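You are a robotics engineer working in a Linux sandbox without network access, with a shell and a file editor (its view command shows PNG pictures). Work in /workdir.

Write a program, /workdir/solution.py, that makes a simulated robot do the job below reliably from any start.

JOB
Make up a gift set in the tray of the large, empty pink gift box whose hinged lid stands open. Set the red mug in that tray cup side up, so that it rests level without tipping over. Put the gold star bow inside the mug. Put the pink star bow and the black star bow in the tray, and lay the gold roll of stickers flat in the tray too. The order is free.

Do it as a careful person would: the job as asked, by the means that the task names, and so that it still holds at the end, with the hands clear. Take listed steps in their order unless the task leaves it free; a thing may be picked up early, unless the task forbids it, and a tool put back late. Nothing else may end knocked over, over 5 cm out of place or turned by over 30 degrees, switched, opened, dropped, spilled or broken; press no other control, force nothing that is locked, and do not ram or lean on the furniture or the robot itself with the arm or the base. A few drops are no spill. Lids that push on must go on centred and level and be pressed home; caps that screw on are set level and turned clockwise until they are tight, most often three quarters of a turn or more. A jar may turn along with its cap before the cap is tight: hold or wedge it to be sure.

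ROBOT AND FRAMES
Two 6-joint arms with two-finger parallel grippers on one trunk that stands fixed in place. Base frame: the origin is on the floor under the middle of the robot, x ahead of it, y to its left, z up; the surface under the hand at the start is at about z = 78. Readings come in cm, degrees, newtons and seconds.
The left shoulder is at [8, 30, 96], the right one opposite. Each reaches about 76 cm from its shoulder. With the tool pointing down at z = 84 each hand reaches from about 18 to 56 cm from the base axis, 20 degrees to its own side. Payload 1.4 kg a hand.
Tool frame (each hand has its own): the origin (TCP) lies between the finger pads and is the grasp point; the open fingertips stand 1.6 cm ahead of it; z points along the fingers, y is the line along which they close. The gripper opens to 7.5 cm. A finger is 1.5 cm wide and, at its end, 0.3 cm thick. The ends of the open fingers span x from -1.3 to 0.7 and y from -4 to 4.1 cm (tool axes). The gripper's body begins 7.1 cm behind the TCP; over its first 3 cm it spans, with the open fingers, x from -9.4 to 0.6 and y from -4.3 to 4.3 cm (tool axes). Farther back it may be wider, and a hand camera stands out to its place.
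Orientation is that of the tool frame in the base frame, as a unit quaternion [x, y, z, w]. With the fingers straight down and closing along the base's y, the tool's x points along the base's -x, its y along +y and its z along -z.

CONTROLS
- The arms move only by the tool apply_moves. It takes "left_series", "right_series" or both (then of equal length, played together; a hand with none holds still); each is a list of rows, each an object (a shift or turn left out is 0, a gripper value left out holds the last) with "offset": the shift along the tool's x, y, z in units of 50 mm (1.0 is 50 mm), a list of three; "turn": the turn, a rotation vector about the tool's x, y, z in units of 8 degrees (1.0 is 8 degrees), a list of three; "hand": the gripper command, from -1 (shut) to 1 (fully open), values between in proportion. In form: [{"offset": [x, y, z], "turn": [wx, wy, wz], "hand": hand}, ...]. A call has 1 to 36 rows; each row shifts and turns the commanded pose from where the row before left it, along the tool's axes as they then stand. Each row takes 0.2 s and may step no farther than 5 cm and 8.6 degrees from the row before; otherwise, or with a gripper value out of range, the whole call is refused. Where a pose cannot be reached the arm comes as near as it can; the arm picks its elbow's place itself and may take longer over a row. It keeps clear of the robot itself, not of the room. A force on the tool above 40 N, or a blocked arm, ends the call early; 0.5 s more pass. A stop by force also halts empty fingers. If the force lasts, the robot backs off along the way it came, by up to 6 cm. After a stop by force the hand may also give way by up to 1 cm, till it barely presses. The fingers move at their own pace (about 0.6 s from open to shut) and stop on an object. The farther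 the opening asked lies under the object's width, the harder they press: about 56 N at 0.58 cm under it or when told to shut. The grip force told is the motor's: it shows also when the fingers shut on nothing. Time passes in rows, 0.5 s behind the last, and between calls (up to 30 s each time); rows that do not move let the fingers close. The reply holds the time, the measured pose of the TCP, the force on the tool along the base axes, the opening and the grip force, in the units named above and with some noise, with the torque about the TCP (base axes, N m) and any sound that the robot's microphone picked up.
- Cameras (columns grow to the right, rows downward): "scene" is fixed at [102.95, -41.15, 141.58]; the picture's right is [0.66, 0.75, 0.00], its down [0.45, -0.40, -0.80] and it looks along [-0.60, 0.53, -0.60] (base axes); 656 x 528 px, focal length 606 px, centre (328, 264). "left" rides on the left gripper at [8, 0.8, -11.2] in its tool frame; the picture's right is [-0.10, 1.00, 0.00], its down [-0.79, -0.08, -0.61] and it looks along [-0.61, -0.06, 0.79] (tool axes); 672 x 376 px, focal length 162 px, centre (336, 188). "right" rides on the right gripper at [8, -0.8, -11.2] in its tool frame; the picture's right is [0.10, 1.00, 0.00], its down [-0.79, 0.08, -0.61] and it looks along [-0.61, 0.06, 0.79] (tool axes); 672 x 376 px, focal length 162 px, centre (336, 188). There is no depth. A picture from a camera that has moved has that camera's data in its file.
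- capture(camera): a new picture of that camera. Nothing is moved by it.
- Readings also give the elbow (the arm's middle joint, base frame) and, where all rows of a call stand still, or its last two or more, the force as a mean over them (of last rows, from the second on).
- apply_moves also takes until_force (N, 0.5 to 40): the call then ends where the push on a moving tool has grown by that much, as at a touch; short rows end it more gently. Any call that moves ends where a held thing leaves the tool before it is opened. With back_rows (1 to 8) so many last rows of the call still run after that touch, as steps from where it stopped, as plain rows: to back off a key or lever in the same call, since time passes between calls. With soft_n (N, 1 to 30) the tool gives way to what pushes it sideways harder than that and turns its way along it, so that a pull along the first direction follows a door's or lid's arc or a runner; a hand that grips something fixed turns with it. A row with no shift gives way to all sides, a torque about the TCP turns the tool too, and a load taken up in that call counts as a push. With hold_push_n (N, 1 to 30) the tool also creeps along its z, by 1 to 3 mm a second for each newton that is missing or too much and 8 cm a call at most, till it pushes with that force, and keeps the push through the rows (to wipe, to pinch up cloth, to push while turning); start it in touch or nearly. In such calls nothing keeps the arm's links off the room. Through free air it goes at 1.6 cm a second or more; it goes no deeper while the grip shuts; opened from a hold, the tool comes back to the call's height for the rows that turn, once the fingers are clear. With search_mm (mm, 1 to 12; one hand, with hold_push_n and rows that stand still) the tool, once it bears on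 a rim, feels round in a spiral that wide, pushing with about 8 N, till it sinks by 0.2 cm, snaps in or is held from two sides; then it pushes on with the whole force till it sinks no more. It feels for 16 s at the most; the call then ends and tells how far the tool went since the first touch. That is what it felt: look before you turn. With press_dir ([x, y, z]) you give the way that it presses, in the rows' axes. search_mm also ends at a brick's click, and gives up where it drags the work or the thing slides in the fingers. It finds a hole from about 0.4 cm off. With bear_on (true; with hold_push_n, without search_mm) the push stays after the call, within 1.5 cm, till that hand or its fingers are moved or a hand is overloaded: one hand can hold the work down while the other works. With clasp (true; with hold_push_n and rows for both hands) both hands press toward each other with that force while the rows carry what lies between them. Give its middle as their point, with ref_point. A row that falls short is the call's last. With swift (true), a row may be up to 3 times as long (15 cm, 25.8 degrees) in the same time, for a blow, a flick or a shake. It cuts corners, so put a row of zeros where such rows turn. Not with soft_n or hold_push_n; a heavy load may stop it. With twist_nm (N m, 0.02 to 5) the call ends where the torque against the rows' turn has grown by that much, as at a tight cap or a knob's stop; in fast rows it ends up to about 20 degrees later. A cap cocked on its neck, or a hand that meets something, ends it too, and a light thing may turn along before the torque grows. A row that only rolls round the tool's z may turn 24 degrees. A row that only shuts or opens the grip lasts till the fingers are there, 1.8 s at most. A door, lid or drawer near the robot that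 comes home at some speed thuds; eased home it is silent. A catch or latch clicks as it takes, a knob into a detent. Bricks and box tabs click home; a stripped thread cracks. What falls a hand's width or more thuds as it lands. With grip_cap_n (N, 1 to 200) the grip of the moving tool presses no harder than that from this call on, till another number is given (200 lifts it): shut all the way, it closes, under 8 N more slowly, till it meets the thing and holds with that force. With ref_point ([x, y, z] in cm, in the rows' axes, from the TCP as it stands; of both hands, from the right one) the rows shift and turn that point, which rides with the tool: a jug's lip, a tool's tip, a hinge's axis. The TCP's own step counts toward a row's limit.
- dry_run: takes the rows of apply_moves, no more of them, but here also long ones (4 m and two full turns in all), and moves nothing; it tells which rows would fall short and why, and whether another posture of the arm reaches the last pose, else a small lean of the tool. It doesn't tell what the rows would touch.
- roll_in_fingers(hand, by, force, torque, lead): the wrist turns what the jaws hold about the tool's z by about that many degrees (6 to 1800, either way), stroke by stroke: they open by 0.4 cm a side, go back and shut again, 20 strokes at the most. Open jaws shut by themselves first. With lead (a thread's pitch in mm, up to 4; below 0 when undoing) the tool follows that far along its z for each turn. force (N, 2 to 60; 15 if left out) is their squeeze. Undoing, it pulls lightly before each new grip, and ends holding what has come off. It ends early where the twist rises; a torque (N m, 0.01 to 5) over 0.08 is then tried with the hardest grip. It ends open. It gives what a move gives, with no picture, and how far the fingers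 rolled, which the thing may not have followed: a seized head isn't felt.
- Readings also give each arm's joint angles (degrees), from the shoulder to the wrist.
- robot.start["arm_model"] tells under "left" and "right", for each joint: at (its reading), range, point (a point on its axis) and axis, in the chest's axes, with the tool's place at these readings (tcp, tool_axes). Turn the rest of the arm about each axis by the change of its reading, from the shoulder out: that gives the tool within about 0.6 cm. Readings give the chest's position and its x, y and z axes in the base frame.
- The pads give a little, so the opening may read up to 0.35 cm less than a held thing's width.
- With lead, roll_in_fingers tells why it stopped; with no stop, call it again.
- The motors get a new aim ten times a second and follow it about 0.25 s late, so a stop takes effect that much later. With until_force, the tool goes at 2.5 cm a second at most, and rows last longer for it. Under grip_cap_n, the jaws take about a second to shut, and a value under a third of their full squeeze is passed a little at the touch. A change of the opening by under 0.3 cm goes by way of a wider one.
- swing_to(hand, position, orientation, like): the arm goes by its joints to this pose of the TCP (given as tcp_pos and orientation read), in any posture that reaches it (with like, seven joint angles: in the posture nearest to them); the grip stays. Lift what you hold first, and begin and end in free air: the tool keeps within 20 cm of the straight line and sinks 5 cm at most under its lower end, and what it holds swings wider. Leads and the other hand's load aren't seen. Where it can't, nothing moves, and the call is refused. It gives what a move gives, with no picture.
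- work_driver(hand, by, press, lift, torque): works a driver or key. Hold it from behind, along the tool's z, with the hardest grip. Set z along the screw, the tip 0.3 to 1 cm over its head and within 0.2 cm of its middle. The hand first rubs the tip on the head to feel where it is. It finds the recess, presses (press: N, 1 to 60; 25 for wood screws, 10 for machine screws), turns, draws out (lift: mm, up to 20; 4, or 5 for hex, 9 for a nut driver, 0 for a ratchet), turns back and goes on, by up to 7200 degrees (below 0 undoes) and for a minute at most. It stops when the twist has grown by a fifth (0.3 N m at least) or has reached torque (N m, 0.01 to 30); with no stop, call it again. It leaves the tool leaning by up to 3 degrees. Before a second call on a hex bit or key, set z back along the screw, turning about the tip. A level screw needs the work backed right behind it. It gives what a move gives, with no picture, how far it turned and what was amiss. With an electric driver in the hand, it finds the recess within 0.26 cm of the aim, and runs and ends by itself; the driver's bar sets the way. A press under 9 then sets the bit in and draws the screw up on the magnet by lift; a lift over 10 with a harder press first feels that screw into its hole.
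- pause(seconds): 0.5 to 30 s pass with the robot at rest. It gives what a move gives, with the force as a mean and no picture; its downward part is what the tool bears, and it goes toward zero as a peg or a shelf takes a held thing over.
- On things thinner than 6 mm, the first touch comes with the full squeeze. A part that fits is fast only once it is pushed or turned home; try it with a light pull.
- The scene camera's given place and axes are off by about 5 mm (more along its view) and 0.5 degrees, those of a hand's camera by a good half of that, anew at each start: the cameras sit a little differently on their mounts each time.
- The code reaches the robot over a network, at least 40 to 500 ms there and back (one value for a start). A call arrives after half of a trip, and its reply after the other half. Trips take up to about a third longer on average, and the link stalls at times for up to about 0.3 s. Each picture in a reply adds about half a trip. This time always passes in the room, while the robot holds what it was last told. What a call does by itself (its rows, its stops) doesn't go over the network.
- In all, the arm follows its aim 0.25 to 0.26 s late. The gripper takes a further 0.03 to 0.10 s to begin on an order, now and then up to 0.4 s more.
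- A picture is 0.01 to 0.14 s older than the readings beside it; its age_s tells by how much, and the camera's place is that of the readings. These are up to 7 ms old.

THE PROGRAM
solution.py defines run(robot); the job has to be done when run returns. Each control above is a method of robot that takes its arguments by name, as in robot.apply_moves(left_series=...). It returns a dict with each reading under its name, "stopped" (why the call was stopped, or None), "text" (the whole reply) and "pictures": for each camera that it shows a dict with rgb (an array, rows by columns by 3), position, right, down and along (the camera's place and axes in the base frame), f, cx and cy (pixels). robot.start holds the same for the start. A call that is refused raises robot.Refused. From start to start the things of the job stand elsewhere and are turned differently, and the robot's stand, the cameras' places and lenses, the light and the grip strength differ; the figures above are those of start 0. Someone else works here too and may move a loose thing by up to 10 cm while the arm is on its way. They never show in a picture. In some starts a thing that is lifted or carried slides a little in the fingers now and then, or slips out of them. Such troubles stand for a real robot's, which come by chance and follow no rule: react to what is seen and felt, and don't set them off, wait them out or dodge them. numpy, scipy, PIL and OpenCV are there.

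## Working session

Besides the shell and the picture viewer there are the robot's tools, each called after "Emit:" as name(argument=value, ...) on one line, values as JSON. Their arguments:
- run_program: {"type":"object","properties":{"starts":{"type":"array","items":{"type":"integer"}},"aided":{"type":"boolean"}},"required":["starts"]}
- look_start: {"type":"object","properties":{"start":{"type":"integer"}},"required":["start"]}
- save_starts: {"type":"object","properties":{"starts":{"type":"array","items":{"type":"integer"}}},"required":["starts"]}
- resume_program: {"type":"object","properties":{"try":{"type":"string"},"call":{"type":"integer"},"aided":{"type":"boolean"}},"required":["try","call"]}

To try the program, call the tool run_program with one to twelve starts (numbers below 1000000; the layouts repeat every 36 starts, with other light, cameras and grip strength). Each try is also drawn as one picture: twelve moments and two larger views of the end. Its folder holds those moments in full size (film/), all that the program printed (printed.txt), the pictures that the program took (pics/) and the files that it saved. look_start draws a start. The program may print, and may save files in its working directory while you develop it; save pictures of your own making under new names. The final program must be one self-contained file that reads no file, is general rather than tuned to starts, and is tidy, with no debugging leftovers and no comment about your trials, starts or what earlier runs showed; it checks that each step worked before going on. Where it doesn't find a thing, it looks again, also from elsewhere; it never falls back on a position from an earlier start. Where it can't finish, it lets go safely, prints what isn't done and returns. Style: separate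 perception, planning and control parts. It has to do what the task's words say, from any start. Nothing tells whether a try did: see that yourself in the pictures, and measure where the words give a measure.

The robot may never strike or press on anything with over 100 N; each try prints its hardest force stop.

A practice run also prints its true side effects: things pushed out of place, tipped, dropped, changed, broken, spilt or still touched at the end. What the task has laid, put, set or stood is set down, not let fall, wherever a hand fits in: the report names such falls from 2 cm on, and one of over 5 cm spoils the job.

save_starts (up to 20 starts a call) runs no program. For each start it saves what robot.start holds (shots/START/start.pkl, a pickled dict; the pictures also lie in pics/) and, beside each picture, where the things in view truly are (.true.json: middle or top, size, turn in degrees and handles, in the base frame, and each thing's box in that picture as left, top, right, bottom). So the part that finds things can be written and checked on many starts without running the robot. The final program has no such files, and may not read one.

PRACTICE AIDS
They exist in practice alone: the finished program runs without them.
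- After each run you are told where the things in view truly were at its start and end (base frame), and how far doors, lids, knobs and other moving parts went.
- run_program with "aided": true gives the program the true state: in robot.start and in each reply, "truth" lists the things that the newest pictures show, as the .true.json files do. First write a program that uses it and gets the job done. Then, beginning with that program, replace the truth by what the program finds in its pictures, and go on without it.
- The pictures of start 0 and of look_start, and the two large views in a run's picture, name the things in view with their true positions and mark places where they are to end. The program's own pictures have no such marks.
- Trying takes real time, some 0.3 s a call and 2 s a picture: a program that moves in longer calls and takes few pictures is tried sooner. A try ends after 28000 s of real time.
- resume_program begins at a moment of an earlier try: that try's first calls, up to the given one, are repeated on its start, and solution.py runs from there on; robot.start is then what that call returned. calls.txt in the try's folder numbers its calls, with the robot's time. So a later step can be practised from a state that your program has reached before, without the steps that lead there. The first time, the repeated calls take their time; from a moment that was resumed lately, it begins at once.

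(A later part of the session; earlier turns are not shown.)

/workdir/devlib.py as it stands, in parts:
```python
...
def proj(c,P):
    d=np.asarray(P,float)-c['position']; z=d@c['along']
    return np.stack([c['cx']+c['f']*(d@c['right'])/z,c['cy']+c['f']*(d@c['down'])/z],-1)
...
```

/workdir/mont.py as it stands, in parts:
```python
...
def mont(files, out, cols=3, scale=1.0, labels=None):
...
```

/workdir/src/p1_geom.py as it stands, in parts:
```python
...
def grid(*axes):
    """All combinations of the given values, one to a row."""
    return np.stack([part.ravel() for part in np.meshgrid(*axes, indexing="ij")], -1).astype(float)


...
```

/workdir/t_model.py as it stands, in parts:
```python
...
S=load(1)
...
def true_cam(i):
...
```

```bash
cd /workdir && cat src/p2_perception.py && cat devlib.py data.py load.py mont.py
```

```text
# ======================================================================================
# Perception
# ======================================================================================

WORK_AREA = (np.arange(10.0, 95.0), np.arange(-80.0, 75.0))
CUBE = grid((-1, 1), (-1, 1), (-1, 1))
BALL = np.vstack([CUBE / np.sqrt(3), np.eye(3), -np.eye(3)]) * 1.1


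class View:
    """A picture, balanced on the table's colour, and the camera that took it."""

    def __init__(self, picture):
        axes = np.column_stack([picture["right"], picture["down"], picture["along"]])
        self.eye = Pose(np.array(picture["position"], float), Rotation.from_matrix(axes).as_matrix())
        self.focal = float(picture["f"])
        self.middle = np.array([picture["cx"], picture["cy"]], float) - 0.5
        rgb = cv2.GaussianBlur(np.asarray(picture["rgb"], np.float32), (0, 0), 0.6) + 4.0
        self.size = np.array(rgb.shape[1::-1])
        self.blocked = np.zeros(rgb.shape[:2], np.float32)

        red, green, blue = np.moveaxis(rgb / self._table_colour(rgb), -1, 0)
        self.light = green
        self.redness = np.log(red / green)
        self.yellowness = np.log(green / blue)
        lit = ramp(red, 0.15, 0.25)
        self.member = {
            "red": ramp(self.redness - 0.3 * np.abs(self.yellowness), 0.4, 0.6) * lit,
            "gold": ramp(self.yellowness, 0.25, 0.5) * ramp(self.redness - self.yellowness, 0.2, 0.0) * lit,
            "black": ramp(np.maximum(red, green), 0.55, 0.4),
        }
        vivid = cv2.dilate(np.maximum(self.member["red"], self.member["gold"]), np.ones((3, 3)))
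        self.rosy = np.clip(self.redness, -0.05, 0.3) * ramp(red, 0.3, 0.45) * (1 - vivid)
        # Maps that are linear in the colour, so that a step in them lies on the true edge.
        self.tone = {
            "red": red - 1.4 * green,
            "gold": green - 1.3 * blue,
            "pink": np.clip(red - green - 0.5 * np.maximum(green - blue - 0.15, 0), -0.05, 0.35),
            "black": -np.minimum(green, 1.0),
        }
        shade = np.log(green)
        self.grain = np.abs(shade - cv2.GaussianBlur(shade, (0, 0), 2.0))

    def _table_colour(self, rgb):
        pixels, seen = self.project(at_height(grid(*WORK_AREA), TABLE_Z))
        colours = rgb[tuple(np.rint(pixels[seen]).astype(int).T[::-1])] if seen.sum() > 50 else rgb.reshape(-1, 3)
        cast = np.log(colours[:, 0] / colours[:, 1])
        plain = colours.max(1) < 1.3 * colours.min(1)
        plain &= colours[:, 1] > 0.55 * np.percentile(colours[:, 1], 90)
        if plain.sum() < 20:
            return np.median(colours, 0)
        return np.median(colours[plain & (cast <= np.percentile(cast[plain], 50))], 0)

    def project(self, points):
        """Pixels of points, and whether they lie in the picture."""
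        local = self.eye.inward(points)
        pixels = self.middle + self.focal * local[..., :2] / np.maximum(local[..., 2:], 0.5)
        return pixels, (local[..., 2] > 1.0) & self.holds(pixels)

    def holds(self, pixels):
        return ((pixels >= 1) & (pixels <= self.size - 2)).all(-1)

    def rays(self, pixels):
        return at_height((pixels - self.middle) / self.focal, 1.0) @ self.eye.R.T

    @staticmethod
    def sample(image, pixels):
        flat = np.asarray(pixels, np.float32).reshape(-1, 2)
        padded = np.resize(flat, (len(flat) // 1024 + 1, 1024, 2))
        values = cv2.remap(image, padded, None, cv2.INTER_LINEAR, borderMode=cv2.BORDER_REPLICATE)
        return values.ravel()[:len(flat)].reshape(np.shape(pixels)[:-1])

    def clear(self, pixels):
        return self.holds(pixels) & (self.sample(self.blocked, pixels) < 0.2)

    def paint(self, mask, corners, grow=0):
        """Marks the picture of a convex body in a mask."""
        if self.eye.inward(corners)[:, 2].min() > 0.7:
            hull = cv2.convexHull(np.rint(self.project(corners)[0]).astype(np.int32))
            cv2.fillConvexPoly(mask, hull, 1.0)
            if grow:
                cv2.polylines(mask, [hull], True, 1.0, 2 * grow)

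    def block_gripper(self, tool, opening, grow):
        for sign in (1, -1):
            corners = finger_corners(opening, sign)
            for k in range(len(corners) - 1):
                self.paint(self.blocked, tool.outward(corners[k:k + 2].reshape(-1, 3)), grow)
        self.paint(self.blocked, tool.outward(grid(*GRIPPER_BODY.T)), grow)
        self.paint(self.blocked, tool.outward(grid((-7.3, -1.5), (-2.9, 2.9), (-15, -9))), grow)

    def block_arm(self, side, tool, opening):
        self.block_gripper(tool, opening, 6)
        shoulder, elbow, pitch, wrist = arm_points(side, inverse_kinematics(side, tool)[0])
        spheres = np.vstack([
            chain(shoulder, elbow, 5.0, 3), chain(elbow, pitch, 5.0, 3), chain(pitch, wrist, 7.0, 3),
            chain(wrist, tool.outward([-4.4, 0, -9]), 4.5, 3),
            chain(tool.outward([-2, 0, -11.7]), tool.outward(CAMERA_IN_TOOL), 3.0, 2)])
        for sphere in spheres:
            self.paint(self.blocked, sphere[:3] + sphere[3] * BALL)


# ---- Fitting outlines ----------------------------------------------------------------

@dataclass
class Fit:
    """A rigid motion that lays a model on its picture."""
    pivot: np.ndarray
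    motion: np.ndarray          # rotation vector about the pivot, then shift
    share: float = 0.0          # of the outline that met an edge
    count: int = 0
    spread: np.ndarray = None   # standard deviation of each part of the motion

    def apply(self, points):
        return moved(points, self.pivot, self.motion)


def moved(points, pivot, motion):
    return Pose(pivot + motion[..., 3:], from_vector(motion[..., :3])).outward(points - pivot)


def search_outline(view, tone, points, normals, pivot, sigma, step):
    """The motion, of about the size `sigma`, that puts the outline on steps in `tone`."""
    random = np.random.default_rng(0)
    kept = np.zeros((1, 6))
    keep = np.unique(np.linspace(0, len(points) - 1, 120).astype(int))
    points, normals = points[keep], normals[keep]
    for scatter, reach in ((1.0, 7.0), (0.4, 5.0), (0.2, 3.0), (0.08, 2.0)):
        soft = cv2.GaussianBlur(tone, (0, 0), reach / 3)
        motions = kept[random.integers(len(kept), size=1200)] + scatter * sigma * random.normal(size=(1200, 6))
        motions = np.vstack([kept, motions])
        pixels, seen = view.project(moved(points, pivot, motions))
        rise = view.sample(soft, pixels - reach * normals) - view.sample(soft, pixels + reach * normals)
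        score = (np.clip(rise / step, -0.5, 1.0) * (seen & view.clear(pixels))).mean(1)
        score -= 0.004 * ((motions / sigma) ** 2).sum(1)
        kept = motions[np.argsort(-score)[:12]]
    return kept[0]


def find_edges(view, tone, pixels, normals, reach, step):
    """For each outline pixel, how far along its normal the tone falls, and whether it does."""
    offsets = np.arange(-reach - 2, reach + 2.1, 0.5)
    line = pixels[:, None] + offsets[:, None] * normals[:, None]
    profile = view.sample(tone, line)
    fall = -gaussian_filter1d(profile, 1.6, axis=1, order=1, mode="nearest")
    best = 4 + np.argmax((fall * (1 - 0.4 * (offsets / reach) ** 2))[:, 4:-4], 1)
    rows = np.arange(len(pixels))
    before, peak, after = (fall[rows, best + k] for k in (-1, 0, 1))
    shift = np.clip(0.5 * (before - after) / np.minimum(before - 2 * peak + after, -1e-9), -1, 1)
    height = profile[rows, best - 4] - profile[rows, best + 4]
    free = view.clear(line[rows, best - 3]) & view.clear(line[rows, best + 3])
    return offsets[best] + 0.5 * shift, free & (height > 0.4 * step)


def fit_outline(view, tone, outline, pivot, sigma, step, search=True):
    """Lays a model's outline on the edges in `tone`, which is higher inside by about `step`.

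    `outline(motion)` gives points of the unmoved model that bound the moved model's picture,
    and the outward normals there in the picture. `sigma` tells how large the motion may be.
    """
    sigma = np.asarray(sigma, float)
    fit = Fit(np.asarray(pivot, float), np.zeros(6), spread=sigma)
    for reach in ((0, 5, 3, 2.5) if search else (5, 3, 2.5)):
        points, normals = outline(fit.motion)
        pixels, seen = view.project(fit.apply(points))
        seen &= view.clear(pixels)
        if seen.sum() < 10:
            return Fit(fit.pivot, np.zeros(6), spread=sigma)
        points, normals, pixels = points[seen], normals[seen], pixels[seen]
        if reach == 0:
            fit.motion = search_outline(view, tone, points, normals, fit.pivot, sigma, step)
            continue
        offsets, found = find_edges(view, tone, pixels, normals, reach, step)
        goal = (pixels * normals).sum(1) + offsets
        noise = max(1.0, np.sqrt(found.sum() / 40))
        for tolerance in (reach, reach / 2, 1.0, 0.8):
            probes = fit.motion + np.vstack([np.zeros(6), 0.01 * np.eye(6)])
            across = (view.project(moved(points, fit.pivot, probes))[0] * normals).sum(-1)
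            slope, miss = (across[1:] - across[0]).T / 0.01, goal - across[0]
            weight = found / (1 + (miss / tolerance) ** 2) ** 2 / (0.5 * noise) ** 2
            normal = slope.T @ (weight[:, None] * slope) + np.diag(sigma ** -2.0)
            fit.motion = fit.motion + np.linalg.solve(normal, slope.T @ (weight * miss) - fit.motion / sigma ** 2)
        met = found & (np.abs(miss) < 1.3)
        fit.share, fit.count = met.mean(), int(met.sum())
        fit.spread = np.sqrt(np.diag(np.linalg.inv(normal)))
    return fit


def edge_normals(view, points, tangents):
    """Pixels of points on edges, and unit normals to those edges in the picture."""
    pixels = view.project(points)[0]
    along = view.project(points + 0.05 * tangents)[0] - pixels
    return pixels, along[:, ::-1] * [1, -1] / np.maximum(length(along), 1e-9)[:, None]


# ---- The box -------------------------------------------------------------------------

def slab_edges():
    points, tangents = [], []
    for frame, half in BOX_SLABS:
        for axis in range(3):
            if half[axis] > 1:
                ticks = [(-h, h) for h in half]
                ticks[axis] = np.arange(-half[axis] + 0.5, half[axis], 0.8)
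                edge = frame.outward(grid(*ticks))
                points.append(edge)
                tangents.append(np.broadcast_to(frame.R[:, axis], edge.shape))
    return np.vstack(points), np.vstack(tangents)


BOX_EDGES, BOX_TANGENTS = slab_edges()


def box_depth(box, origin, rays):
    """How many ray lengths away each ray meets the box's walls or lid (infinite if it does not)."""
    origin, rays = box.inward(origin), rays @ box.R
    nearest = np.full(rays.shape[:-1], np.inf)
    for frame, half in BOX_SLABS:
        start, way = frame.inward(origin), rays @ frame.R
        way = np.where(np.abs(way) < 1e-9, 1e-9, way)
        low, high = (-half - start) / way, (half - start) / way
        enter, leave = np.minimum(low, high).max(-1), np.maximum(low, high).min(-1)
        nearest = np.where((enter < leave) & (enter > 0), np.minimum(nearest, enter), nearest)
    return nearest


def fit_box(view, box, pivot, sigma):
    """Lays the pink walls and lid on the picture."""
    edges = BOX_EDGES.copy()
    within = (np.abs(edges[:, :2]) < BOX_HALF - BOX_WALL / 2).all(1)
    edges[within, 2] = np.maximum(edges[within, 2], TRAY_LINING)
    edges = box.outward(edges)

    def outline(motion):
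        there = Pose(moved(box.p, pivot, motion), from_vector(motion[:3]) @ box.R)
        pixels, normals = edge_normals(view, there.outward(BOX_EDGES), BOX_TANGENTS @ there.R.T)
        probes = pixels + np.array([-2.5, -0.05, 0.05, 2.5])[:, None, None] * normals
        covered = np.isfinite(box_depth(there, view.eye.p, view.rays(probes))).T
        forward, backward = (covered == [1, 1, 0, 0]).all(1), (covered == [0, 0, 1, 1]).all(1)
        keep = forward | backward
        return edges[keep], np.where(forward[:, None], normals, -normals)[keep]

    tone = view.tone["pink"] * (1 - cv2.dilate(view.member["red"], np.ones((5, 5))))
    return fit_outline(view, tone, outline, pivot, sigma, 0.08)


def settle_box(view, box):
    """The box's pose after fitting it on the table, and the fit."""
    fit = fit_box(view, box, box.p, (0.4, 0.4, 2.0, 1.5, 1.5, 0.5))
    middle = fit.apply(box.p)
    middle = view.eye.p + (middle - view.eye.p) * (view.eye.p[2] - TABLE_Z) / (view.eye.p[2] - middle[2])
    return Pose(middle, turn(2, bearing(box.R[:, 0]) + fit.motion[2])), fit


def find_box(view):
    """Looks all over the table for the open tray's four walls."""
    xs, ys = (np.arange(axis[0], axis[-1] + 20, 0.5) for axis in WORK_AREA)
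    spots = grid(xs, ys).reshape(len(xs), len(ys), 2)
    evidence = np.zeros(spots.shape[:2], np.float32)
    for wall_z, beyond_z in ((BOX_HEIGHT - 1.5, BOX_HEIGHT + 1.5), (1.5, -1.5)):
        wall, seen = view.project(at_height(spots, TABLE_Z + wall_z))
        beyond = view.project(at_height(spots, TABLE_Z + beyond_z))[0]
        rise = view.sample(view.rosy, wall) - view.sample(view.rosy, beyond)
        evidence += np.clip(rise / 0.08, -1, 1) * (seen & view.clear(wall) & view.clear(beyond))
    peaks = []
    for yaw in np.arange(0.0, 180.0, 3.0):
        stencil = np.zeros((95, 95), np.float32)
        corners = at_height(BOX_HALF * np.array([[1, 1], [1, -1], [-1, -1], [-1, 1]]), 0) @ turn(2, yaw).T
        cv2.polylines(stencil, [np.rint(47 + 2 * corners[:, 1::-1]).astype(np.int32)], True, 1.0)
        score = cv2.filter2D(evidence, -1, stencil / stencil.sum(), borderType=cv2.BORDER_CONSTANT)
        peaks.append((score.max(), yaw, spots.reshape(-1, 2)[score.argmax()]))
    best = None
    for _, yaw, spot in sorted(peaks, key=lambda peak: -peak[0])[:2]:
        for flip in (0.0, 180.0):
            box, fit = settle_box(view, Pose(at_height(spot, TABLE_Z), turn(2, yaw + flip)))
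            if fit.share > 0.45 and fit.count > 60 and (best is None or fit.share > best[1].share):
                best = box, fit
    return best and best[0]
import numpy as np, time, pickle
from scipy.spatial.transform import Rotation as Rot
def pose_of(r,s):
    return np.array(r[s+'_tcp_pos'],float), Rot.from_quat(r[s+'_orientation']).as_matrix()
DOWN=np.diag([-1.,1,-1])
def ori(yaw,tilt,roll=0):
    return Rot.from_euler('z',yaw,degrees=True).as_matrix()@Rot.from_euler('y',-tilt,degrees=True).as_matrix()@DOWN@Rot.from_euler('z',roll,degrees=True).as_matrix()
def rows_to(p0,R0,p1,R1,step=4.0,turn=7.5,hand=None,nmin=1):
    rv=Rot.from_matrix(R0.T@R1).as_rotvec()
    n=max(nmin,int(np.ceil(np.linalg.norm(p1-p0)/step)),int(np.ceil(np.degrees(np.linalg.norm(rv))/turn)))
    rows=[];R=R0
    for i in range(n):
        r={'offset':(R.T@(p1-p0)/n/5).tolist(),'turn':(np.degrees(rv)/n/8).tolist()}
        if hand is not None: r['hand']=hand
        rows.append(r); R=R@Rot.from_rotvec(rv/n).as_matrix()
    return rows
class H:
    def __init__(s,robot,side):
        s.robot=robot;s.side=side;s.p,s.R=pose_of(robot.start,side)
    def go(s,p,R=None,step=4.0,hand=None,nmin=1,tag='',**kw):
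        R=s.R if R is None else R; p=np.array(p,float)
        rows=rows_to(s.p,s.R,p,R,step=step,hand=hand,nmin=nmin)
        for i in range(0,len(rows),36):
            r=s.robot.apply_moves(**{s.side+'_series':rows[i:i+36]},**kw)
        s.p,s.R=p,R
        q,Q=pose_of(r,s.side)
        print(tag,s.side,'t',r['t'],'cmd',np.round(p,2),'err',np.round(q-p,2),'rot',np.round(np.degrees(Rot.from_matrix(Q@R.T).as_rotvec()),1),'F',r[s.side+'_ft_force'],'w',r[s.side+'_grip_width'],r[s.side+'_grasp_force'],'stop',r['stopped'],list(r.get('pictures',{})))
        return r
def ik(side,p,R):
    sg=1 if side=='left' else -1
    W=p+R@np.array([-4.4,0,-16.65])
    d=W[:2]-np.array([6,30*sg]); a=np.arctan2(d[1],d[0])
    M=Rot.from_euler('z',-a).as_matrix()@R@DOWN
    pit,q5,q6=Rot.from_matrix(M).as_euler('YXZ',degrees=True)
    P=np.radians(180+pit)
    u=np.hypot(*d)-2-7.38*np.sin(P); z=W[2]-96-7.38*np.cos(P)
    L1,L2=26.4,25.21; D=np.hypot(u,z)
    c=(D*D-L1*L1-L2*L2)/(2*L1*L2)
    if abs(c)>1: return None,D
    e=np.arccos(c); q2=np.degrees(np.arctan2(u,z)-np.arctan2(L2*np.sin(e),L1+L2*c)); q3=np.degrees(e)+13.77
    return np.array([-sg*np.degrees(a),q2,q3,180+pit-q2-q3,90+sg*q5,sg*q6]),D
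def proj(c,P):
    d=np.asarray(P,float)-c['position']; z=d@c['along']
    return np.stack([c['cx']+c['f']*(d@c['right'])/z,c['cy']+c['f']*(d@c['down'])/z],-1)
def ray(c,uv):
    uv=np.asarray(uv,float)
    return c['along']+((uv[...,0:1]-c['cx'])*c['right']+(uv[...,1:2]-c['cy'])*c['down'])/c['f']
import builtins
_lf=None
def quiet():
    global _lf
    _lf=open('log.txt','w')
    def pr(*a,**k): builtins.print(*a,file=_lf,flush=True)
    globals()['print']=pr
def find(r,name,near=None):
    L=[t for t in r['truth'] if t['name']==name]
    if near is not None: L.sort(key=lambda t:np.hypot(t['centre'][0]-near[0],t['centre'][1]-near[1]))
    return L[0] if L else None
def az(side,p): return np.degrees(np.arctan2(p[1]-(30 if side=='left' else -30),p[0]-6))
def wid(w): return w/3.75-1
from devlib import *; import json, cv2
from mont import mont
def start(i): return pickle.load(open(f'shots/{i}/start.pkl','rb'))
def truth(i):
    seen={}
    for c in ['scene','left','right']:
        for t in json.load(open(f'shots/{i}/pics/000_{c}.true.json'))['things']:
            seen.setdefault((t['name'],tuple(t.get('centre') or t.get('top'))),t)
    return list(seen.values())
def mug_axis(t):
    a=np.radians(t['yaw']); return np.array(t['centre'][:2])-1.9*np.array([np.cos(a),np.sin(a)])
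import glob,sys
def load(upto=9):
    g={'__name__':'sol'}
    import types; m=types.ModuleType('sol'); sys.modules['sol']=m
    for f in sorted(glob.glob('/workdir/src/p*.py')):
        if int(f.split('/')[-1][1])<=upto: exec(compile(open(f).read(),f,'exec'),m.__dict__)
    return m
import sys, cv2, numpy as np
def mont(files, out, cols=3, scale=1.0, labels=None):
    ims=[]
    for i,f in enumerate(files):
        im=cv2.imread(f) if isinstance(f,str) else f.copy()
        if scale!=1: im=cv2.resize(im,None,fx=scale,fy=scale,interpolation=cv2.INTER_AREA if scale<1 else cv2.INTER_CUBIC)
        if labels: cv2.putText(im,str(labels[i]),(5,20),0,0.7,(0,255,0),2)
        ims.append(im)
    h=max(i.shape[0] for i in ims); w=max(i.shape[1] for i in ims)
    rows=(len(ims)+cols-1)//cols
    M=np.zeros((rows*h,cols*w,3),np.uint8)
    for k,im in enumerate(ims):
        r,c=divmod(k,cols); M[r*h:r*h+im.shape[0],c*w:c*w+im.shape[1]]=im
    cv2.imwrite(out,M)
```

```bash
cd /workdir && cat solution.py | tail -60; cat t_box.py t_err.py t_model.py; head -60 layouts.txt; ls runs/007_start0 runs/007_start0/pics runs/006_start0/pics
```

```text
    if abs(c)>1: return None,D
    e=np.arccos(c); q2=np.degrees(np.arctan2(u,z)-np.arctan2(L2*np.sin(e),L1+L2*c)); q3=np.degrees(e)+13.77
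    return np.array([-sg*np.degrees(a),q2,q3,180+pit-q2-q3,90+sg*q5,sg*q6]),D
def proj(c,P):
    d=np.asarray(P,float)-c['position']; z=d@c['along']
    return np.stack([c['cx']+c['f']*(d@c['right'])/z,c['cy']+c['f']*(d@c['down'])/z],-1)
def ray(c,uv):
    uv=np.asarray(uv,float)
    return c['along']+((uv[...,0:1]-c['cx'])*c['right']+(uv[...,1:2]-c['cy'])*c['down'])/c['f']
import builtins
_lf=None
def quiet():
    global _lf
    _lf=open('log.txt','w')
    def pr(*a,**k): builtins.print(*a,file=_lf,flush=True)
    globals()['print']=pr
def find(r,name,near=None):
    L=[t for t in r['truth'] if t['name']==name]
    if near is not None: L.sort(key=lambda t:np.hypot(t['centre'][0]-near[0],t['centre'][1]-near[1]))
    return L[0] if L else None
def az(side,p): return np.degrees(np.arctan2(p[1]-(30 if side=='left' else -30),p[0]-6))
def wid(w): return w/3.75-1
def run(robot):
    quiet()
    h=H(robot,'left')
    b=np.array(find(robot.start,'star bow',(40,42))['centre']); m=np.array(find(robot.start,'mug')['centre'])
    def snap(tag,*cams):
        for c in cams:
            r=robot.capture(camera=c)
        print(tag,[(t['name'],t['centre'],t.get('tilt')) for t in r['truth'] if t['name'] in('mug','star bow') ])
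        return r
    R=ori(az('left',b),22)
    h.go([b[0],b[1],85],R)
    for i in range(3): h.go(h.p,nmin=3,tag='still')
    r=robot.pause(seconds=2); print(r['left_tcp_pos'])
    b=np.array(find(snap('above','left'),'star bow',b)['centre'])
    h.go([b[0],b[1],84],R)
    for i in range(2): h.go(h.p,nmin=3,tag='still')
    b=np.array(find(snap('above','left'),'star bow',b)['centre'])
    h.go([b[0],b[1],79.6],R,step=1)
    h.go(h.p,nmin=3,tag='still')
    snap('down','left')
    r=h.go(h.p,hand=-1,grip_cap_n=10); print(r['text'])
    snap('closed','left')
    h.go([b[0],b[1],93],R)
    snap('lifted','left')
    r=h.go(h.p,hand=-1,grip_cap_n=30,nmin=3); snap('30N','left')
    r=h.go(h.p,hand=-1,grip_cap_n=200,nmin=3); snap('full','left')
    R=ori(az('left',m),22)
    h.go([m[0],m[1],91],R)
    for i in range(3): h.go(h.p,nmin=3,tag='still')
    snap('over','left','scene')
    for z in [89,88.5,88,87.5,87]:
        r=h.go([m[0],m[1],z],R,step=0.5)
        snap('z%s'%z,'left')
        if r['left_tcp_pos'][2]-z>0.9: break
    r=h.go(h.p,hand=wid(r['left_grip_width']+0.7),nmin=3); print(r['text'])
    snap('open','left')
    h.go([m[0],m[1],93],R)
    snap('up','left','scene')
from data import *; from load import load
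S=load(2)
for i in range(36):
    s=start(i); v=S.View(s['pictures']['scene'])
    for side in S.SIDES: v.block_arm(side,S.Pose(*pose_of(s,side)),7.5)
    t=time.time(); B=S.find_box(v); t=time.time()-t
    b=[t for t in truth(i) if t['name']=='large magnetic gift box']
    b=b[0] if b else {'centre':[72,1],'yaw':-92}
    if B is None: print(i,'none'); continue
    B2,f=S.settle_box(v,B)
    o=f"{i} {np.round(B.p[:2]-b['centre'][:2],1)} {S.wrap(S.bearing(B.R[:,0])-b['yaw']-90):.1f} sh {f.share:.2f} n {f.count} t {t:.1f}"
    Bt=S.Pose(S.at_height(b['centre'],78),S.turn(2,b['yaw']+90))
    for side in S.SIDES:
        w=S.View(s['pictures'][side]); tool=S.Pose(*pose_of(s,side)); w.block_gripper(tool,7.5,6)
        f=S.fit_box(w,Bt,tool.p,(3,3,3,.8,.8,.5))
        o+=f" | {np.round(-f.motion,1)} {f.share:.2f} {f.count} {np.round(f.spread[:3].max(),1)}"
    print(o)
from data import *; from load import load
S=load(2)
np.set_printoptions(suppress=True,linewidth=200)
for st in (0,7,12):
    print(st)
    for r,c in pickle.load(open(f'runs/005_start{st}/log.pkl','rb')):
        w=S.View(c['pictures']['left']); tool=S.Pose(*pose_of(r,'left')); w.block_gripper(tool,7.5,6)
        f=S.fit_box(w,S.Pose(np.array([72,-9,78.]),S.turn(2,-2)),tool.p,(3,3,3,.8,.8,.6))
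        Q=S.from_vector(f.motion[:3]).T; t=-Q@f.motion[3:]
        q=S.inverse_kinematics('left',tool)[0]; q2=S.inverse_kinematics('left',S.Pose(tool.p,Q@tool.R))[0]
        m=S.turn(2,-q[0])@Q@tool.R@S.FINGERS_DOWN; e=Rot.from_matrix(m).as_euler('YXZ',degrees=True)-[q[1:4].sum()-180,q[4],q[5]]
        print(np.round(q).astype(int),'base',np.round(S.to_vector(Q),1),'tool',np.round(tool.R.T@S.to_vector(Q),1),'wrist',np.round(e,1),'t',np.round(t,1),f'{f.share:.2f}',f.count,np.round(f.spread[3:],1))
from data import *; from load import load
S=load(1)
from scipy.optimize import least_squares
# calibrate the scene camera on the true pixel boxes, then overlay the models
th=np.linspace(0,2*np.pi,90)
def cyl(c,r,z0,z1,r1=None):
    r1=r if r1 is None else r1
    return np.r_[np.c_[c[0]+r*np.cos(th),c[1]+r*np.sin(th),z0+0*th],np.c_[c[0]+r1*np.cos(th),c[1]+r1*np.sin(th),z1+0*th]]
def moved(c,x,about):
    Q=Rot.from_rotvec(np.radians(x[:3])).as_matrix(); d=dict(c)
    for k in('right','down','along'): d[k]=Q@c[k]
    d['position']=about+x[3:6]+Q@(c['position']-about); return d
def true_cam(i):
    c=start(i)['pictures']['scene']; obs=[]
    for t in json.load(open(f'shots/{i}/pics/000_scene.true.json'))['things']:
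        if 'box' not in t: continue
        if t['name']=='star bow': P=cyl(t['centre'],2.5,78.4,79.7,1.7)
        elif t['name'] in('seal sticker roll','ribbon spool'): P=cyl(t['centre'],t['size'][0]/2,*t['foot_top_z'])
        elif t['name']=='black rag': P=np.array(t['corners'])
        else: continue
        obs.append((P,np.array(t['box'],float)))
    def res(x):
        d=moved(c,x,c['position']); o=[]
        for P,b in obs:
            u=proj(d,P); e=np.r_[u.min(0),u.max(0)]-b-[0,0,1,1]
            e[(b<=1)|(b>=[999,999,654,526])]=0; o.append(e)
        return np.r_[np.concatenate(o),x[:3]/0.5,x[3:]/0.6]
    x=np.zeros(6)
    for fs in (4,1): x=least_squares(res,x,loss='cauchy',f_scale=fs).x
    return moved(c,x,c['position']),x
if __name__=='__main__':
  ims=[]
  for i,crop in [(29,(30,0,360,330)),(33,(90,230,420+100,528)),(13,(100,230,430,528)),(0,(380,215,520,335))]:
    c,x=true_cam(i); print(i,np.round(x,2)); T=truth(i)
    k=max(2,round(700/(crop[2]-crop[0]))); im=cv2.resize(c['rgb'][crop[1]:crop[3],crop[0]:crop[2],::-1],None,fx=k,fy=k,interpolation=cv2.INTER_CUBIC)
    def draw(P,col=(0,255,0),closed=False): cv2.polylines(im,[np.int32(((proj(c,P)-crop[:2])*k-0.5)*16)],closed,col,1,cv2.LINE_AA,4)
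    b=[t for t in T if t['name']=='large magnetic gift box'][0]
    B=S.Pose(S.at_height(b['centre'],78),S.turn(2,b['yaw']+90))
    for fr,h in S.BOX_SLABS:
        V=S.grid([-1,1],[-1,1],[-1,1])
        for a in range(8):
            for bb in range(a):
                if abs(V[a]-V[bb]).sum()==2: draw(B.outward(fr.outward(V[[a,bb]]*h)))
    m=[t for t in T if t['name']=='mug'][0]; ax=mug_axis(m)
    for r,z in [(3.9,78),(3.9,87.5),(3.5,87.5)]: draw(cyl(ax,r,z,z)[:90])
    draw(S.at_height(ax,78)+S.HANDLE[:,:1]*S.heading(m['yaw'])+S.HANDLE[:,1:]*S.UP,(255,255,0))
    ims.append(im)
  mont(ims,'v/a.png',2)
--- 0
   large magnetic gift box (72.0, -9.0, 81.5) [34.5, 25.2, 7.0] -92.0 0 slr
   mug (60.0, 21.9, 82.7) [11.6, 7.8, 9.5] 25.0 0 slr
   pink large magnetic gift box tray (72.0, -9.0, 78.2) [33.5, 24.2] -92.0 None slr
   seal sticker roll (49.4, -18.6, 79.5) [6.4, 6.4, 3.0] -152.0 0 slr
   star bow (30.4, 27.0, 78.9) [5.2, 5.2, 1.9] 9.0 0 slr
   star bow (32.6, 16.4, 78.9) [5.2, 5.2, 1.9] -68.0 0 slr
   star bow (40.2, 42.5, 78.9) [5.2, 5.2, 1.9] 168.0 0 slr
   other: [('cord offcut', (41.9, -27.0)), ('black rag', (42.4, -3.0)), ('ribbon spool', (63.0, 59.0)), ('gold magnetic gift box ribbon tab', (80.8, 25.0))]
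--- 1
   large magnetic gift box (67.0, -19.0, 81.5) [34.5, 25.2, 7.0] -92.0 0 slr
   mug (65.4, 11.2, 82.7) [11.6, 7.8, 9.5] -117.0 0 slr
   pink large magnetic gift box tray (67.0, -19.0, 78.2) [33.5, 24.2] -92.0 None slr
   seal sticker roll (32.5, -31.3, 79.5) [6.4, 6.4, 3.0] 163.0 0 slr
   star bow (24.3, 23.2, 78.9) [5.2, 5.2, 1.9] 90.0 0 slr
   star bow (37.8, 19.3, 78.9) [5.2, 5.2, 1.9] -153.0 0 slr
   star bow (50.7, 9.7, 78.9) [5.2, 5.2, 1.9] 58.0 0 slr
   other: [('cord offcut', (36.9, -37.0)), ('black rag', (37.4, -13.0)), ('ribbon spool', (58.0, 49.0)), ('sliding gift box', (56.0, 65.0)), ('gold magnetic gift box ribbon tab', (75.8, 15.0)), ('pink sliding gift box ribbon tab', (78.4, 39.0)), ('gold magnetic gift box lid', (80.8, 15.0)), ('pink magnetic gift box ribbon tab', (68.3, 63.0))]
--- 2
   large magnetic gift box (72.0, -9.0, 81.5) [34.5, 25.2, 7.0] -92.0 0 slr
   mug (66.1, 28.6, 82.7) [11.6, 7.8, 9.5] 127.0 0 slr
   pink large magnetic gift box tray (72.0, -9.0, 78.2) [33.5, 24.2] -92.0 None slr
   seal sticker roll (52.7, -21.2, 79.5) [6.4, 6.4, 3.0] -61.0 0 slr
   star bow (28.4, 20.2, 78.9) [5.2, 5.2, 1.9] 148.0 0 slr
   star bow (45.2, 24.7, 78.9) [5.2, 5.2, 1.9] 160.0 0 slr
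   star bow (49.3, 12.4, 78.9) [5.2, 5.2, 1.9] -139.0 0 slr
   other: [('cord offcut', (41.9, -27.0)), ('black rag', (42.4, -3.0)), ('ribbon spool', (63.0, 59.0)), ('gold magnetic gift box ribbon tab', (80.8, 25.0))]
--- 3
   large magnetic gift box (77.0, -14.0, 81.5) [34.5, 25.2, 7.0] -92.0 0 slr
   mug (74.0, 13.6, 82.7) [11.6, 7.8, 9.5] -168.0 0 slr
   pink large magnetic gift box tray (77.0, -14.0, 78.2) [33.5, 24.2] -92.0 None slr
   seal sticker roll (43.4, -21.8, 79.5) [6.4, 6.4, 3.0] 170.0 0 slr
   star bow (36.9, 20.1, 78.9) [5.2, 5.2, 1.9] 146.0 0 slr
   star bow (48.6, 20.0, 78.9) [5.2, 5.2, 1.9] 79.0 0 slr
   star bow (49.0, 7.2, 78.9) [5.2, 5.2, 1.9] -103.0 0 slr
   other: [('cord offcut', (46.9, -32.0)), ('black rag', (47.4, -8.0)), ('ribbon spool', (68.0, 54.0))]
--- 4
   large magnetic gift box (51.6, -57.3, 81.5) [34.5, 25.2, 7.0] -137.0 0 slr
   mug (67.0, -20.1, 82.7) [11.6, 7.8, 9.5] 64.0 0 slr
   pink large magnetic gift box tray (51.6, -57.3, 78.2) [33.5, 24.2] -137.0 None slr
   seal sticker roll (26.7, -44.5, 79.5) [6.4, 6.4, 3.0] 52.0 0 slr
   star bow (37.7, -14.2, 78.9) [5.2, 5.2, 1.9] -1.0 0 slr
   star bow (58.0, -26.6, 78.9) [5.2, 5.2, 1.9] -50.0 0 slr
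   star bow (64.1, 3.0, 78.9) [5.2, 5.2, 1.9] -150.0 0 slr
   other: [('black rag', (34.9, -32.1)), ('cord offcut', (17.6, -48.7))]
--- 5
   large magnetic gift box (67.0, -9.0, 81.5) [34.5, 25.2, 7.0] -92.0 0 slr
   mug (64.1, 25.0, 82.7) [11.6, 7.8, 9.5] -157.0 0 slr
   pink large magnetic gift box tray (67.0, -9.0, 78.2) [33.5, 24.2] -92.0 None slr
   seal sticker roll (45.7, -21.5, 79.5) [6.4, 6.4, 3.0] 176.0 0 slr
   star bow (36.1, 21.6, 78.9) [5.2, 5.2, 1.9] 96.0 0 slr
   star bow (37.1, 35.7, 78.9) [5.2, 5.2, 1.9] 104.0 0 slr
   star bow (46.6, 15.8, 78.9) [5.2, 5.2, 1.9] -68.0 0 slr
   other: [('cord offcut', (36.9, -27.0)), ('black rag', (37.4, -3.0)), ('ribbon spool', (58.0, 59.0)), ('gold magnetic gift box ribbon tab', (75.8, 25.0)), ('gold magnetic gift box lid', (80.8, 25.0)), ('magnetic gift box', (82.0, 25.0))]
--- 6
   large magnetic gift box (67.0, -14.0, 81.5) [34.5, 25.2, 7.0] -92.0 0 slr
   mug (57.4, 20.8, 82.7) [11.6, 7.8, 9.5] 98.0 0 slr
   pink large magnetic gift box tray (67.0, -14.0, 78.2) [33.5, 24.2] -92.0 None slr
   seal sticker roll (26.3, -24.4, 79.5) [6.4, 6.4, 3.0] -122.0 0 slr
   star bow (22.6, 24.6, 79.0) [5.2, 5.2, 1.9] -58.0 0 slr
runs/006_start0/pics:
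000_left.json
000_left.png
000_right.json
000_right.png
000_scene.json
000_scene.png
011_left.json
011_left.png
016_left.json
016_left.png
018_left.json
018_left.png
020_left.json
020_left.png
021_scene.json
021_scene.png
031_left.json
031_left.png
032_scene.json
032_scene.png
034_left.json
034_left.png
036_left.json
036_left.png
037_scene.json
037_scene.png

runs/007_start0:
calls.txt
film
film.png
log.txt
pics
printed.txt
solution.py

runs/007_start0/pics:
000_left.json
000_left.png
000_right.json
000_right.png
000_scene.json
000_scene.png
007_left.json
007_left.png
012_left.json
012_left.png
015_left.json
015_left.png
018_left.json
018_left.png
020_left.json
020_left.png
022_left.json
022_left.png
024_left.json
024_left.png
030_left.json
030_left.png
031_scene.json
031_scene.png
033_left.json
033_left.png
035_left.json
035_left.png
037_left.json
037_left.png
040_left.json
040_left.png
041_scene.json
041_scene.png
```

View /workdir/start0/pics/000_scene.png

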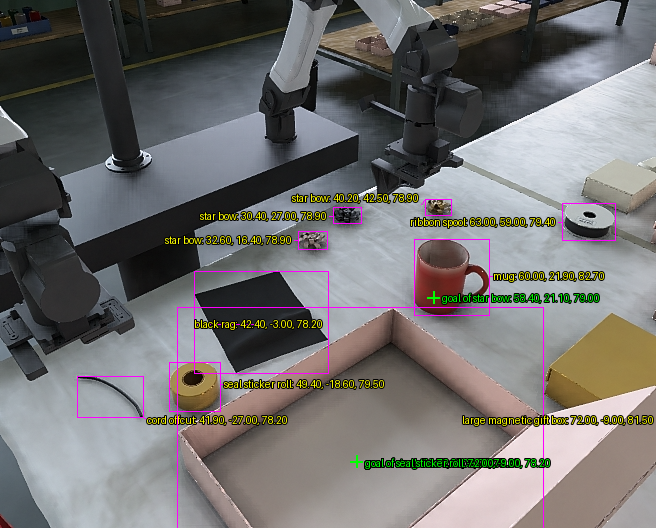

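```bash
cd /workdir && python -c "
from mont import mont
import glob
f=['runs/007_start0/pics/%03d_left.png'%k for k in (0,7,12,15,18,20,30,37)]
mont(f,'v/a.png',2,1.0,[x[-12:] for x in f])
"; cat runs/007_start0/log.txt | cut -c1-260 | head -50; cat runs/007_start0/printed.txt | tail
```

```text
 left t 1.4 cmd [40.2 42.5 85. ] err [ 0.06  0.34 -0.42] rot [0.1 1.  0. ] F [4.4, 2.0, -0.5] w 7.49 0.0 stop None []
still left t 2.6 cmd [40.2 42.5 85. ] err [ 0.04  0.35 -0.43] rot [0.1 1.  0. ] F [4.6, 1.6, -0.6] w 7.49 0.0 stop None []
still left t 3.8 cmd [40.2 42.5 85. ] err [ 0.04  0.35 -0.43] rot [0.1 1.  0. ] F [4.7, 1.0, -0.6] w 7.49 0.1 stop None []
still left t 5.1 cmd [40.2 42.5 85. ] err [ 0.03  0.35 -0.43] rot [0.1 1.  0. ] F [3.5, 1.3, -1.0] w 7.49 0.0 stop None []
[40.22, 42.85, 84.57]
above [('mug', [60.0, 21.9, 82.7], 0), ('star bow', [47.4, 44.1, 78.9], 0), ('star bow', [32.6, 16.4, 78.9], 0), ('star bow', [30.4, 27.0, 78.9], 0)]
 left t 8.8 cmd [47.4 44.1 84. ] err [-0.17  0.19  0.28] rot [ 0.3 -0.4  0. ] F [-6.9, -2.0, 0.7] w 7.49 0.0 stop None []
still left t 10.0 cmd [47.4 44.1 84. ] err [-0.16  0.2   0.29] rot [ 0.3 -0.4  0. ] F [-5.0, -0.9, 0.8] w 7.49 0.0 stop None []
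still left t 11.2 cmd [47.4 44.1 84. ] err [-0.15  0.19  0.29] rot [ 0.3 -0.4  0. ] F [-4.6, -1.3, -0.6] w 7.49 0.0 stop None []
above [('mug', [60.0, 21.9, 82.7], 0), ('star bow', [47.4, 44.1, 78.9], 0), ('star bow', [32.6, 16.4, 78.9], 0), ('star bow', [30.4, 27.0, 78.9], 0)]
 left t 13.0 cmd [47.4 44.1 79.6] err [0.15 0.22 0.5 ] rot [ 0.2 -0.3 -0.1] F [0.2, 0.5, 1.8] w 7.49 0.0 stop None []
still left t 14.2 cmd [47.4 44.1 79.6] err [0.15 0.22 0.5 ] rot [ 0.2 -0.3 -0.1] F [-0.5, 0.7, 2.9] w 7.49 0.0 stop None []
down [('mug', [60.0, 21.9, 82.7], 0), ('star bow', [47.4, 44.1, 78.9], 0), ('star bow', [32.6, 16.4, 78.9], 0), ('star bow', [30.4, 27.0, 78.9], 0)]
 left t 16.9 cmd [47.4 44.1 79.6] err [0.13 0.24 0.36] rot [ 0.3 -0.3 -0.1] F [-1.4, -0.6, 1.5] w 4.99 10.2 stop None []
t: 16.9
left_tcp_pos: [47.53, 44.34, 79.96]
left_orientation: [-0.17, 0.966, 0.035, 0.191]
left_ft_force: [-1.4, -0.6, 1.5]
left_mean force: [-0.12, 0.25, 1.45]
left_moment: [-0.02, -0.02, -0.01]
left_grip_width: 4.99
left_grasp_force: 10.2
left_joint angles: [-19.0, 36.1, 0.0, 100.0, 21.5, 90.5, 1.0]
left_elbow: [22.56, 35.7, 117.21]
right_tcp_pos: [39.85, -30.36, 88.44]
right_orientation: [0.0, 1.0, -0.004, 0.003]
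right_ft_force: [0.1, 0.3, 0.0]
right_mean force: [-0.05, 0.04, -0.03]
right_moment: [0.0, -0.01, -0.05]
right_grip_width: 7.51
right_grasp_force: 0.1
right_joint angles: [-0.3, 26.8, 0.0, 93.2, 59.7, 90.5, -0.3]
right_elbow: [19.89, -29.85, 119.73]
left joints allow a turn about the tool's z of: [120.0, -120.0]
chest position: [-0.0, 0.02, 95.98]
chest axes: [[1.0, 0.0, 0.0], [0.0, 1.0, 0.0], [0.0, 0.0, 1.0]]
closed [('mug', [60.0, 21.9, 82.7], 0), ('star bow', [47.4, 44.1, 79.0], 0), ('star bow', [32.6, 16.4, 78.9], 0), ('star bow', [30.4, 27.0, 78.9], 0)]
 left t 18.5 cmd [47.4 44.1 93. ] err [-0.28 -0.02 -0.94] rot [-0.3  1.1 -0. ] F [-4.1, -1.0, -3.2] w 4.99 10.3 stop None []
lifted [('mug', [60.0, 21.9, 82.7], 0), ('star bow', [46.9, 43.9, 91.0], 1), ('star bow', [32.6, 16.4, 78.9], 0), ('star bow', [30.4, 27.0, 78.9], 0)]
 left t 19.9 cmd [47.4 44.1 93. ] err [-0.28 -0.03 -0.88] rot [-0.3  1.  -0. ] F [2.4, 1.2, -1.1] w 4.94 25.6 stop None []
30N [('mug', [60.0, 21.9, 82.7], 0), ('star bow', [46.9, 43.9, 91.1], 1), ('star bow', [32.6, 16.4, 78.9], 0), ('star bow', [30.4, 27.0, 78.9], 0)]
 left t 21.2 cmd [47.4 44.1 93. ] err [-0.28 -0.01 -0.69] rot [-0.3  1.  -0. ] F [-1.5, 0.4, -3.2] w 4.9 54.2 stop None []
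full [('mug', [60.0, 21.9, 82.7], 0), ('star bow', [46.9, 43.9, 91.3], 1), ('star bow', [32.6, 16.4, 78.9], 0), ('star bow', [30.4, 27.0, 78.9], 0)]
 left t 23.5 cmd [60.  21.9 91. ] err [-0.22 -0.06  0.37] rot [-0.1 -0.7  0.3] F [-12.7, 2.5, -3.0] w 4.9 54.1 stop None []
still left t 24.7 cmd [60.  21.9 91. ] err [-0.2  -0.12  0.47] rot [-0.1 -0.7  0.3] F [-8.0, 1.5, -2.4] w 4.9 54.2 stop None []
still left t 25.9 cmd [60.  21.9 91. ] err [-0.2  -0.13  0.47] rot [-0.1 -0.7  0.3] F [-7.9, 1.2, -1.6] w 4.9 53.9 stop None []
still left t 27.1 cmd [60.  21.9 91. ] err [-0.2  -0.13  0.47] rot [-0.1 -0.7  0.3] F [-8.3, 1.2, -2.1] w 4.9 54.1 stop None []
over [('mug', [60.0, 21.9, 82.7], 0), ('star bow', [59.5, 22.0, 90.4], 0), ('star bow', [32.6, 16.4, 78.9], 0), ('star bow', [30.4, 27.0, 78.9], 0)]
 left t 28.8 cmd [60.  21.9 89. ] err [-0.05 -0.06  0.51] rot [ 0.  -0.4  0.4] F [6.7, -1.6, 3.8] w 4.9 54.2 stop None []
z89 [('mug', [60.0, 21.9, 82.8], 0), ('star bow', [59.7, 22.0, 88.4], 1), ('star bow', [32.6, 16.4, 78.9], 0), ('star bow', [30.4, 27.0, 78.9], 0)]
```

View /workdir/v/a.png

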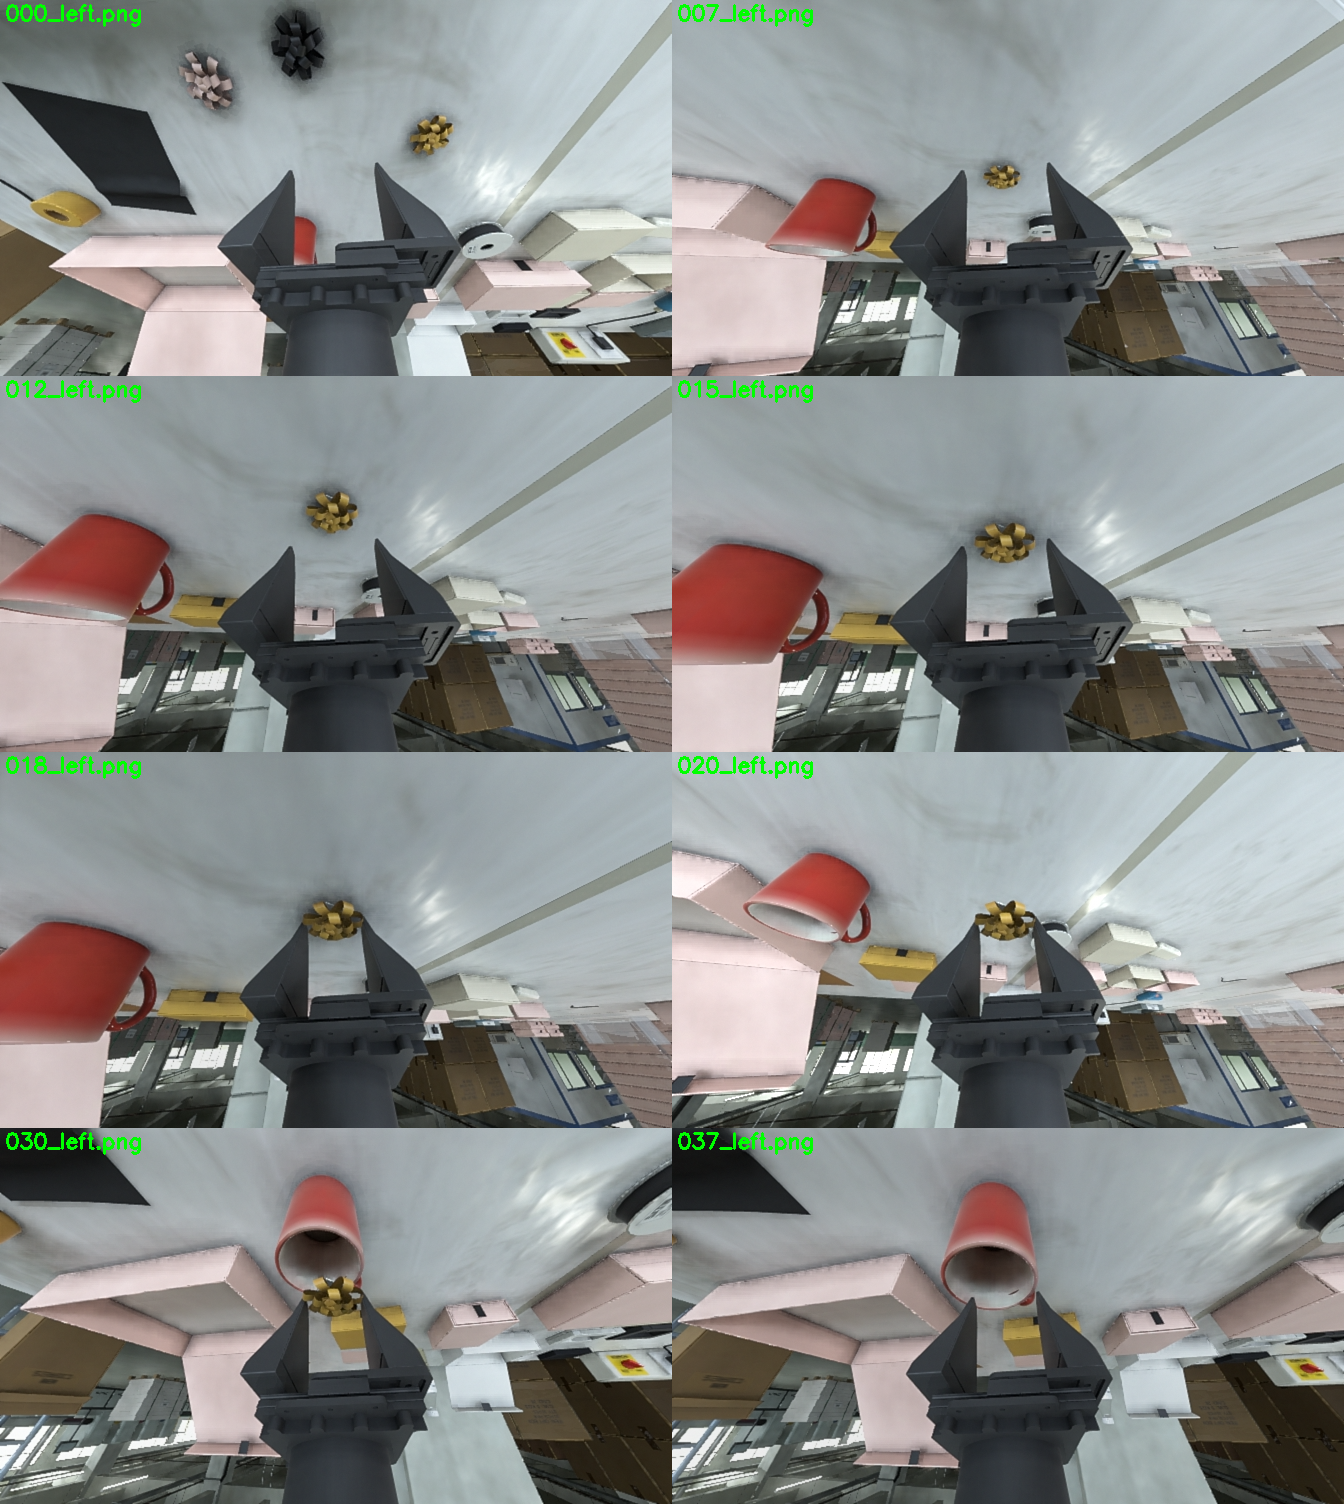

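```bash
cd /workdir && cat > t_beam.py <<'EOF'
from t_model import *
ims=[]
for i in (0,8,13,29):
    c,x=true_cam(i); im=cv2.resize(c['rgb'][...,::-1],None,fx=1.2,fy=1.2,interpolation=cv2.INTER_CUBIC); im=np.uint8(255*(im/255.)**0.7)
    def draw(P,col=(0,255,0),closed=False): cv2.polylines(im,[np.int32(((proj(c,P))*1.2-0.5)*16)],closed,col,1,cv2.LINE_AA,4)
    V=S.grid([-10,14],[-38,38],[83,89])
    for a in range(8):
        for b in range(a):
            if (V[a]!=V[b]).sum()==1: draw(V[[a,b]])
    for y in(30,-30): draw(np.array([[6,y,89],[6,y,96]]),(0,0,255))
    ims.append(im)
mont(ims,'v/a.png',2)
EOF
python t_beam.py
```

```text
(no output)
```

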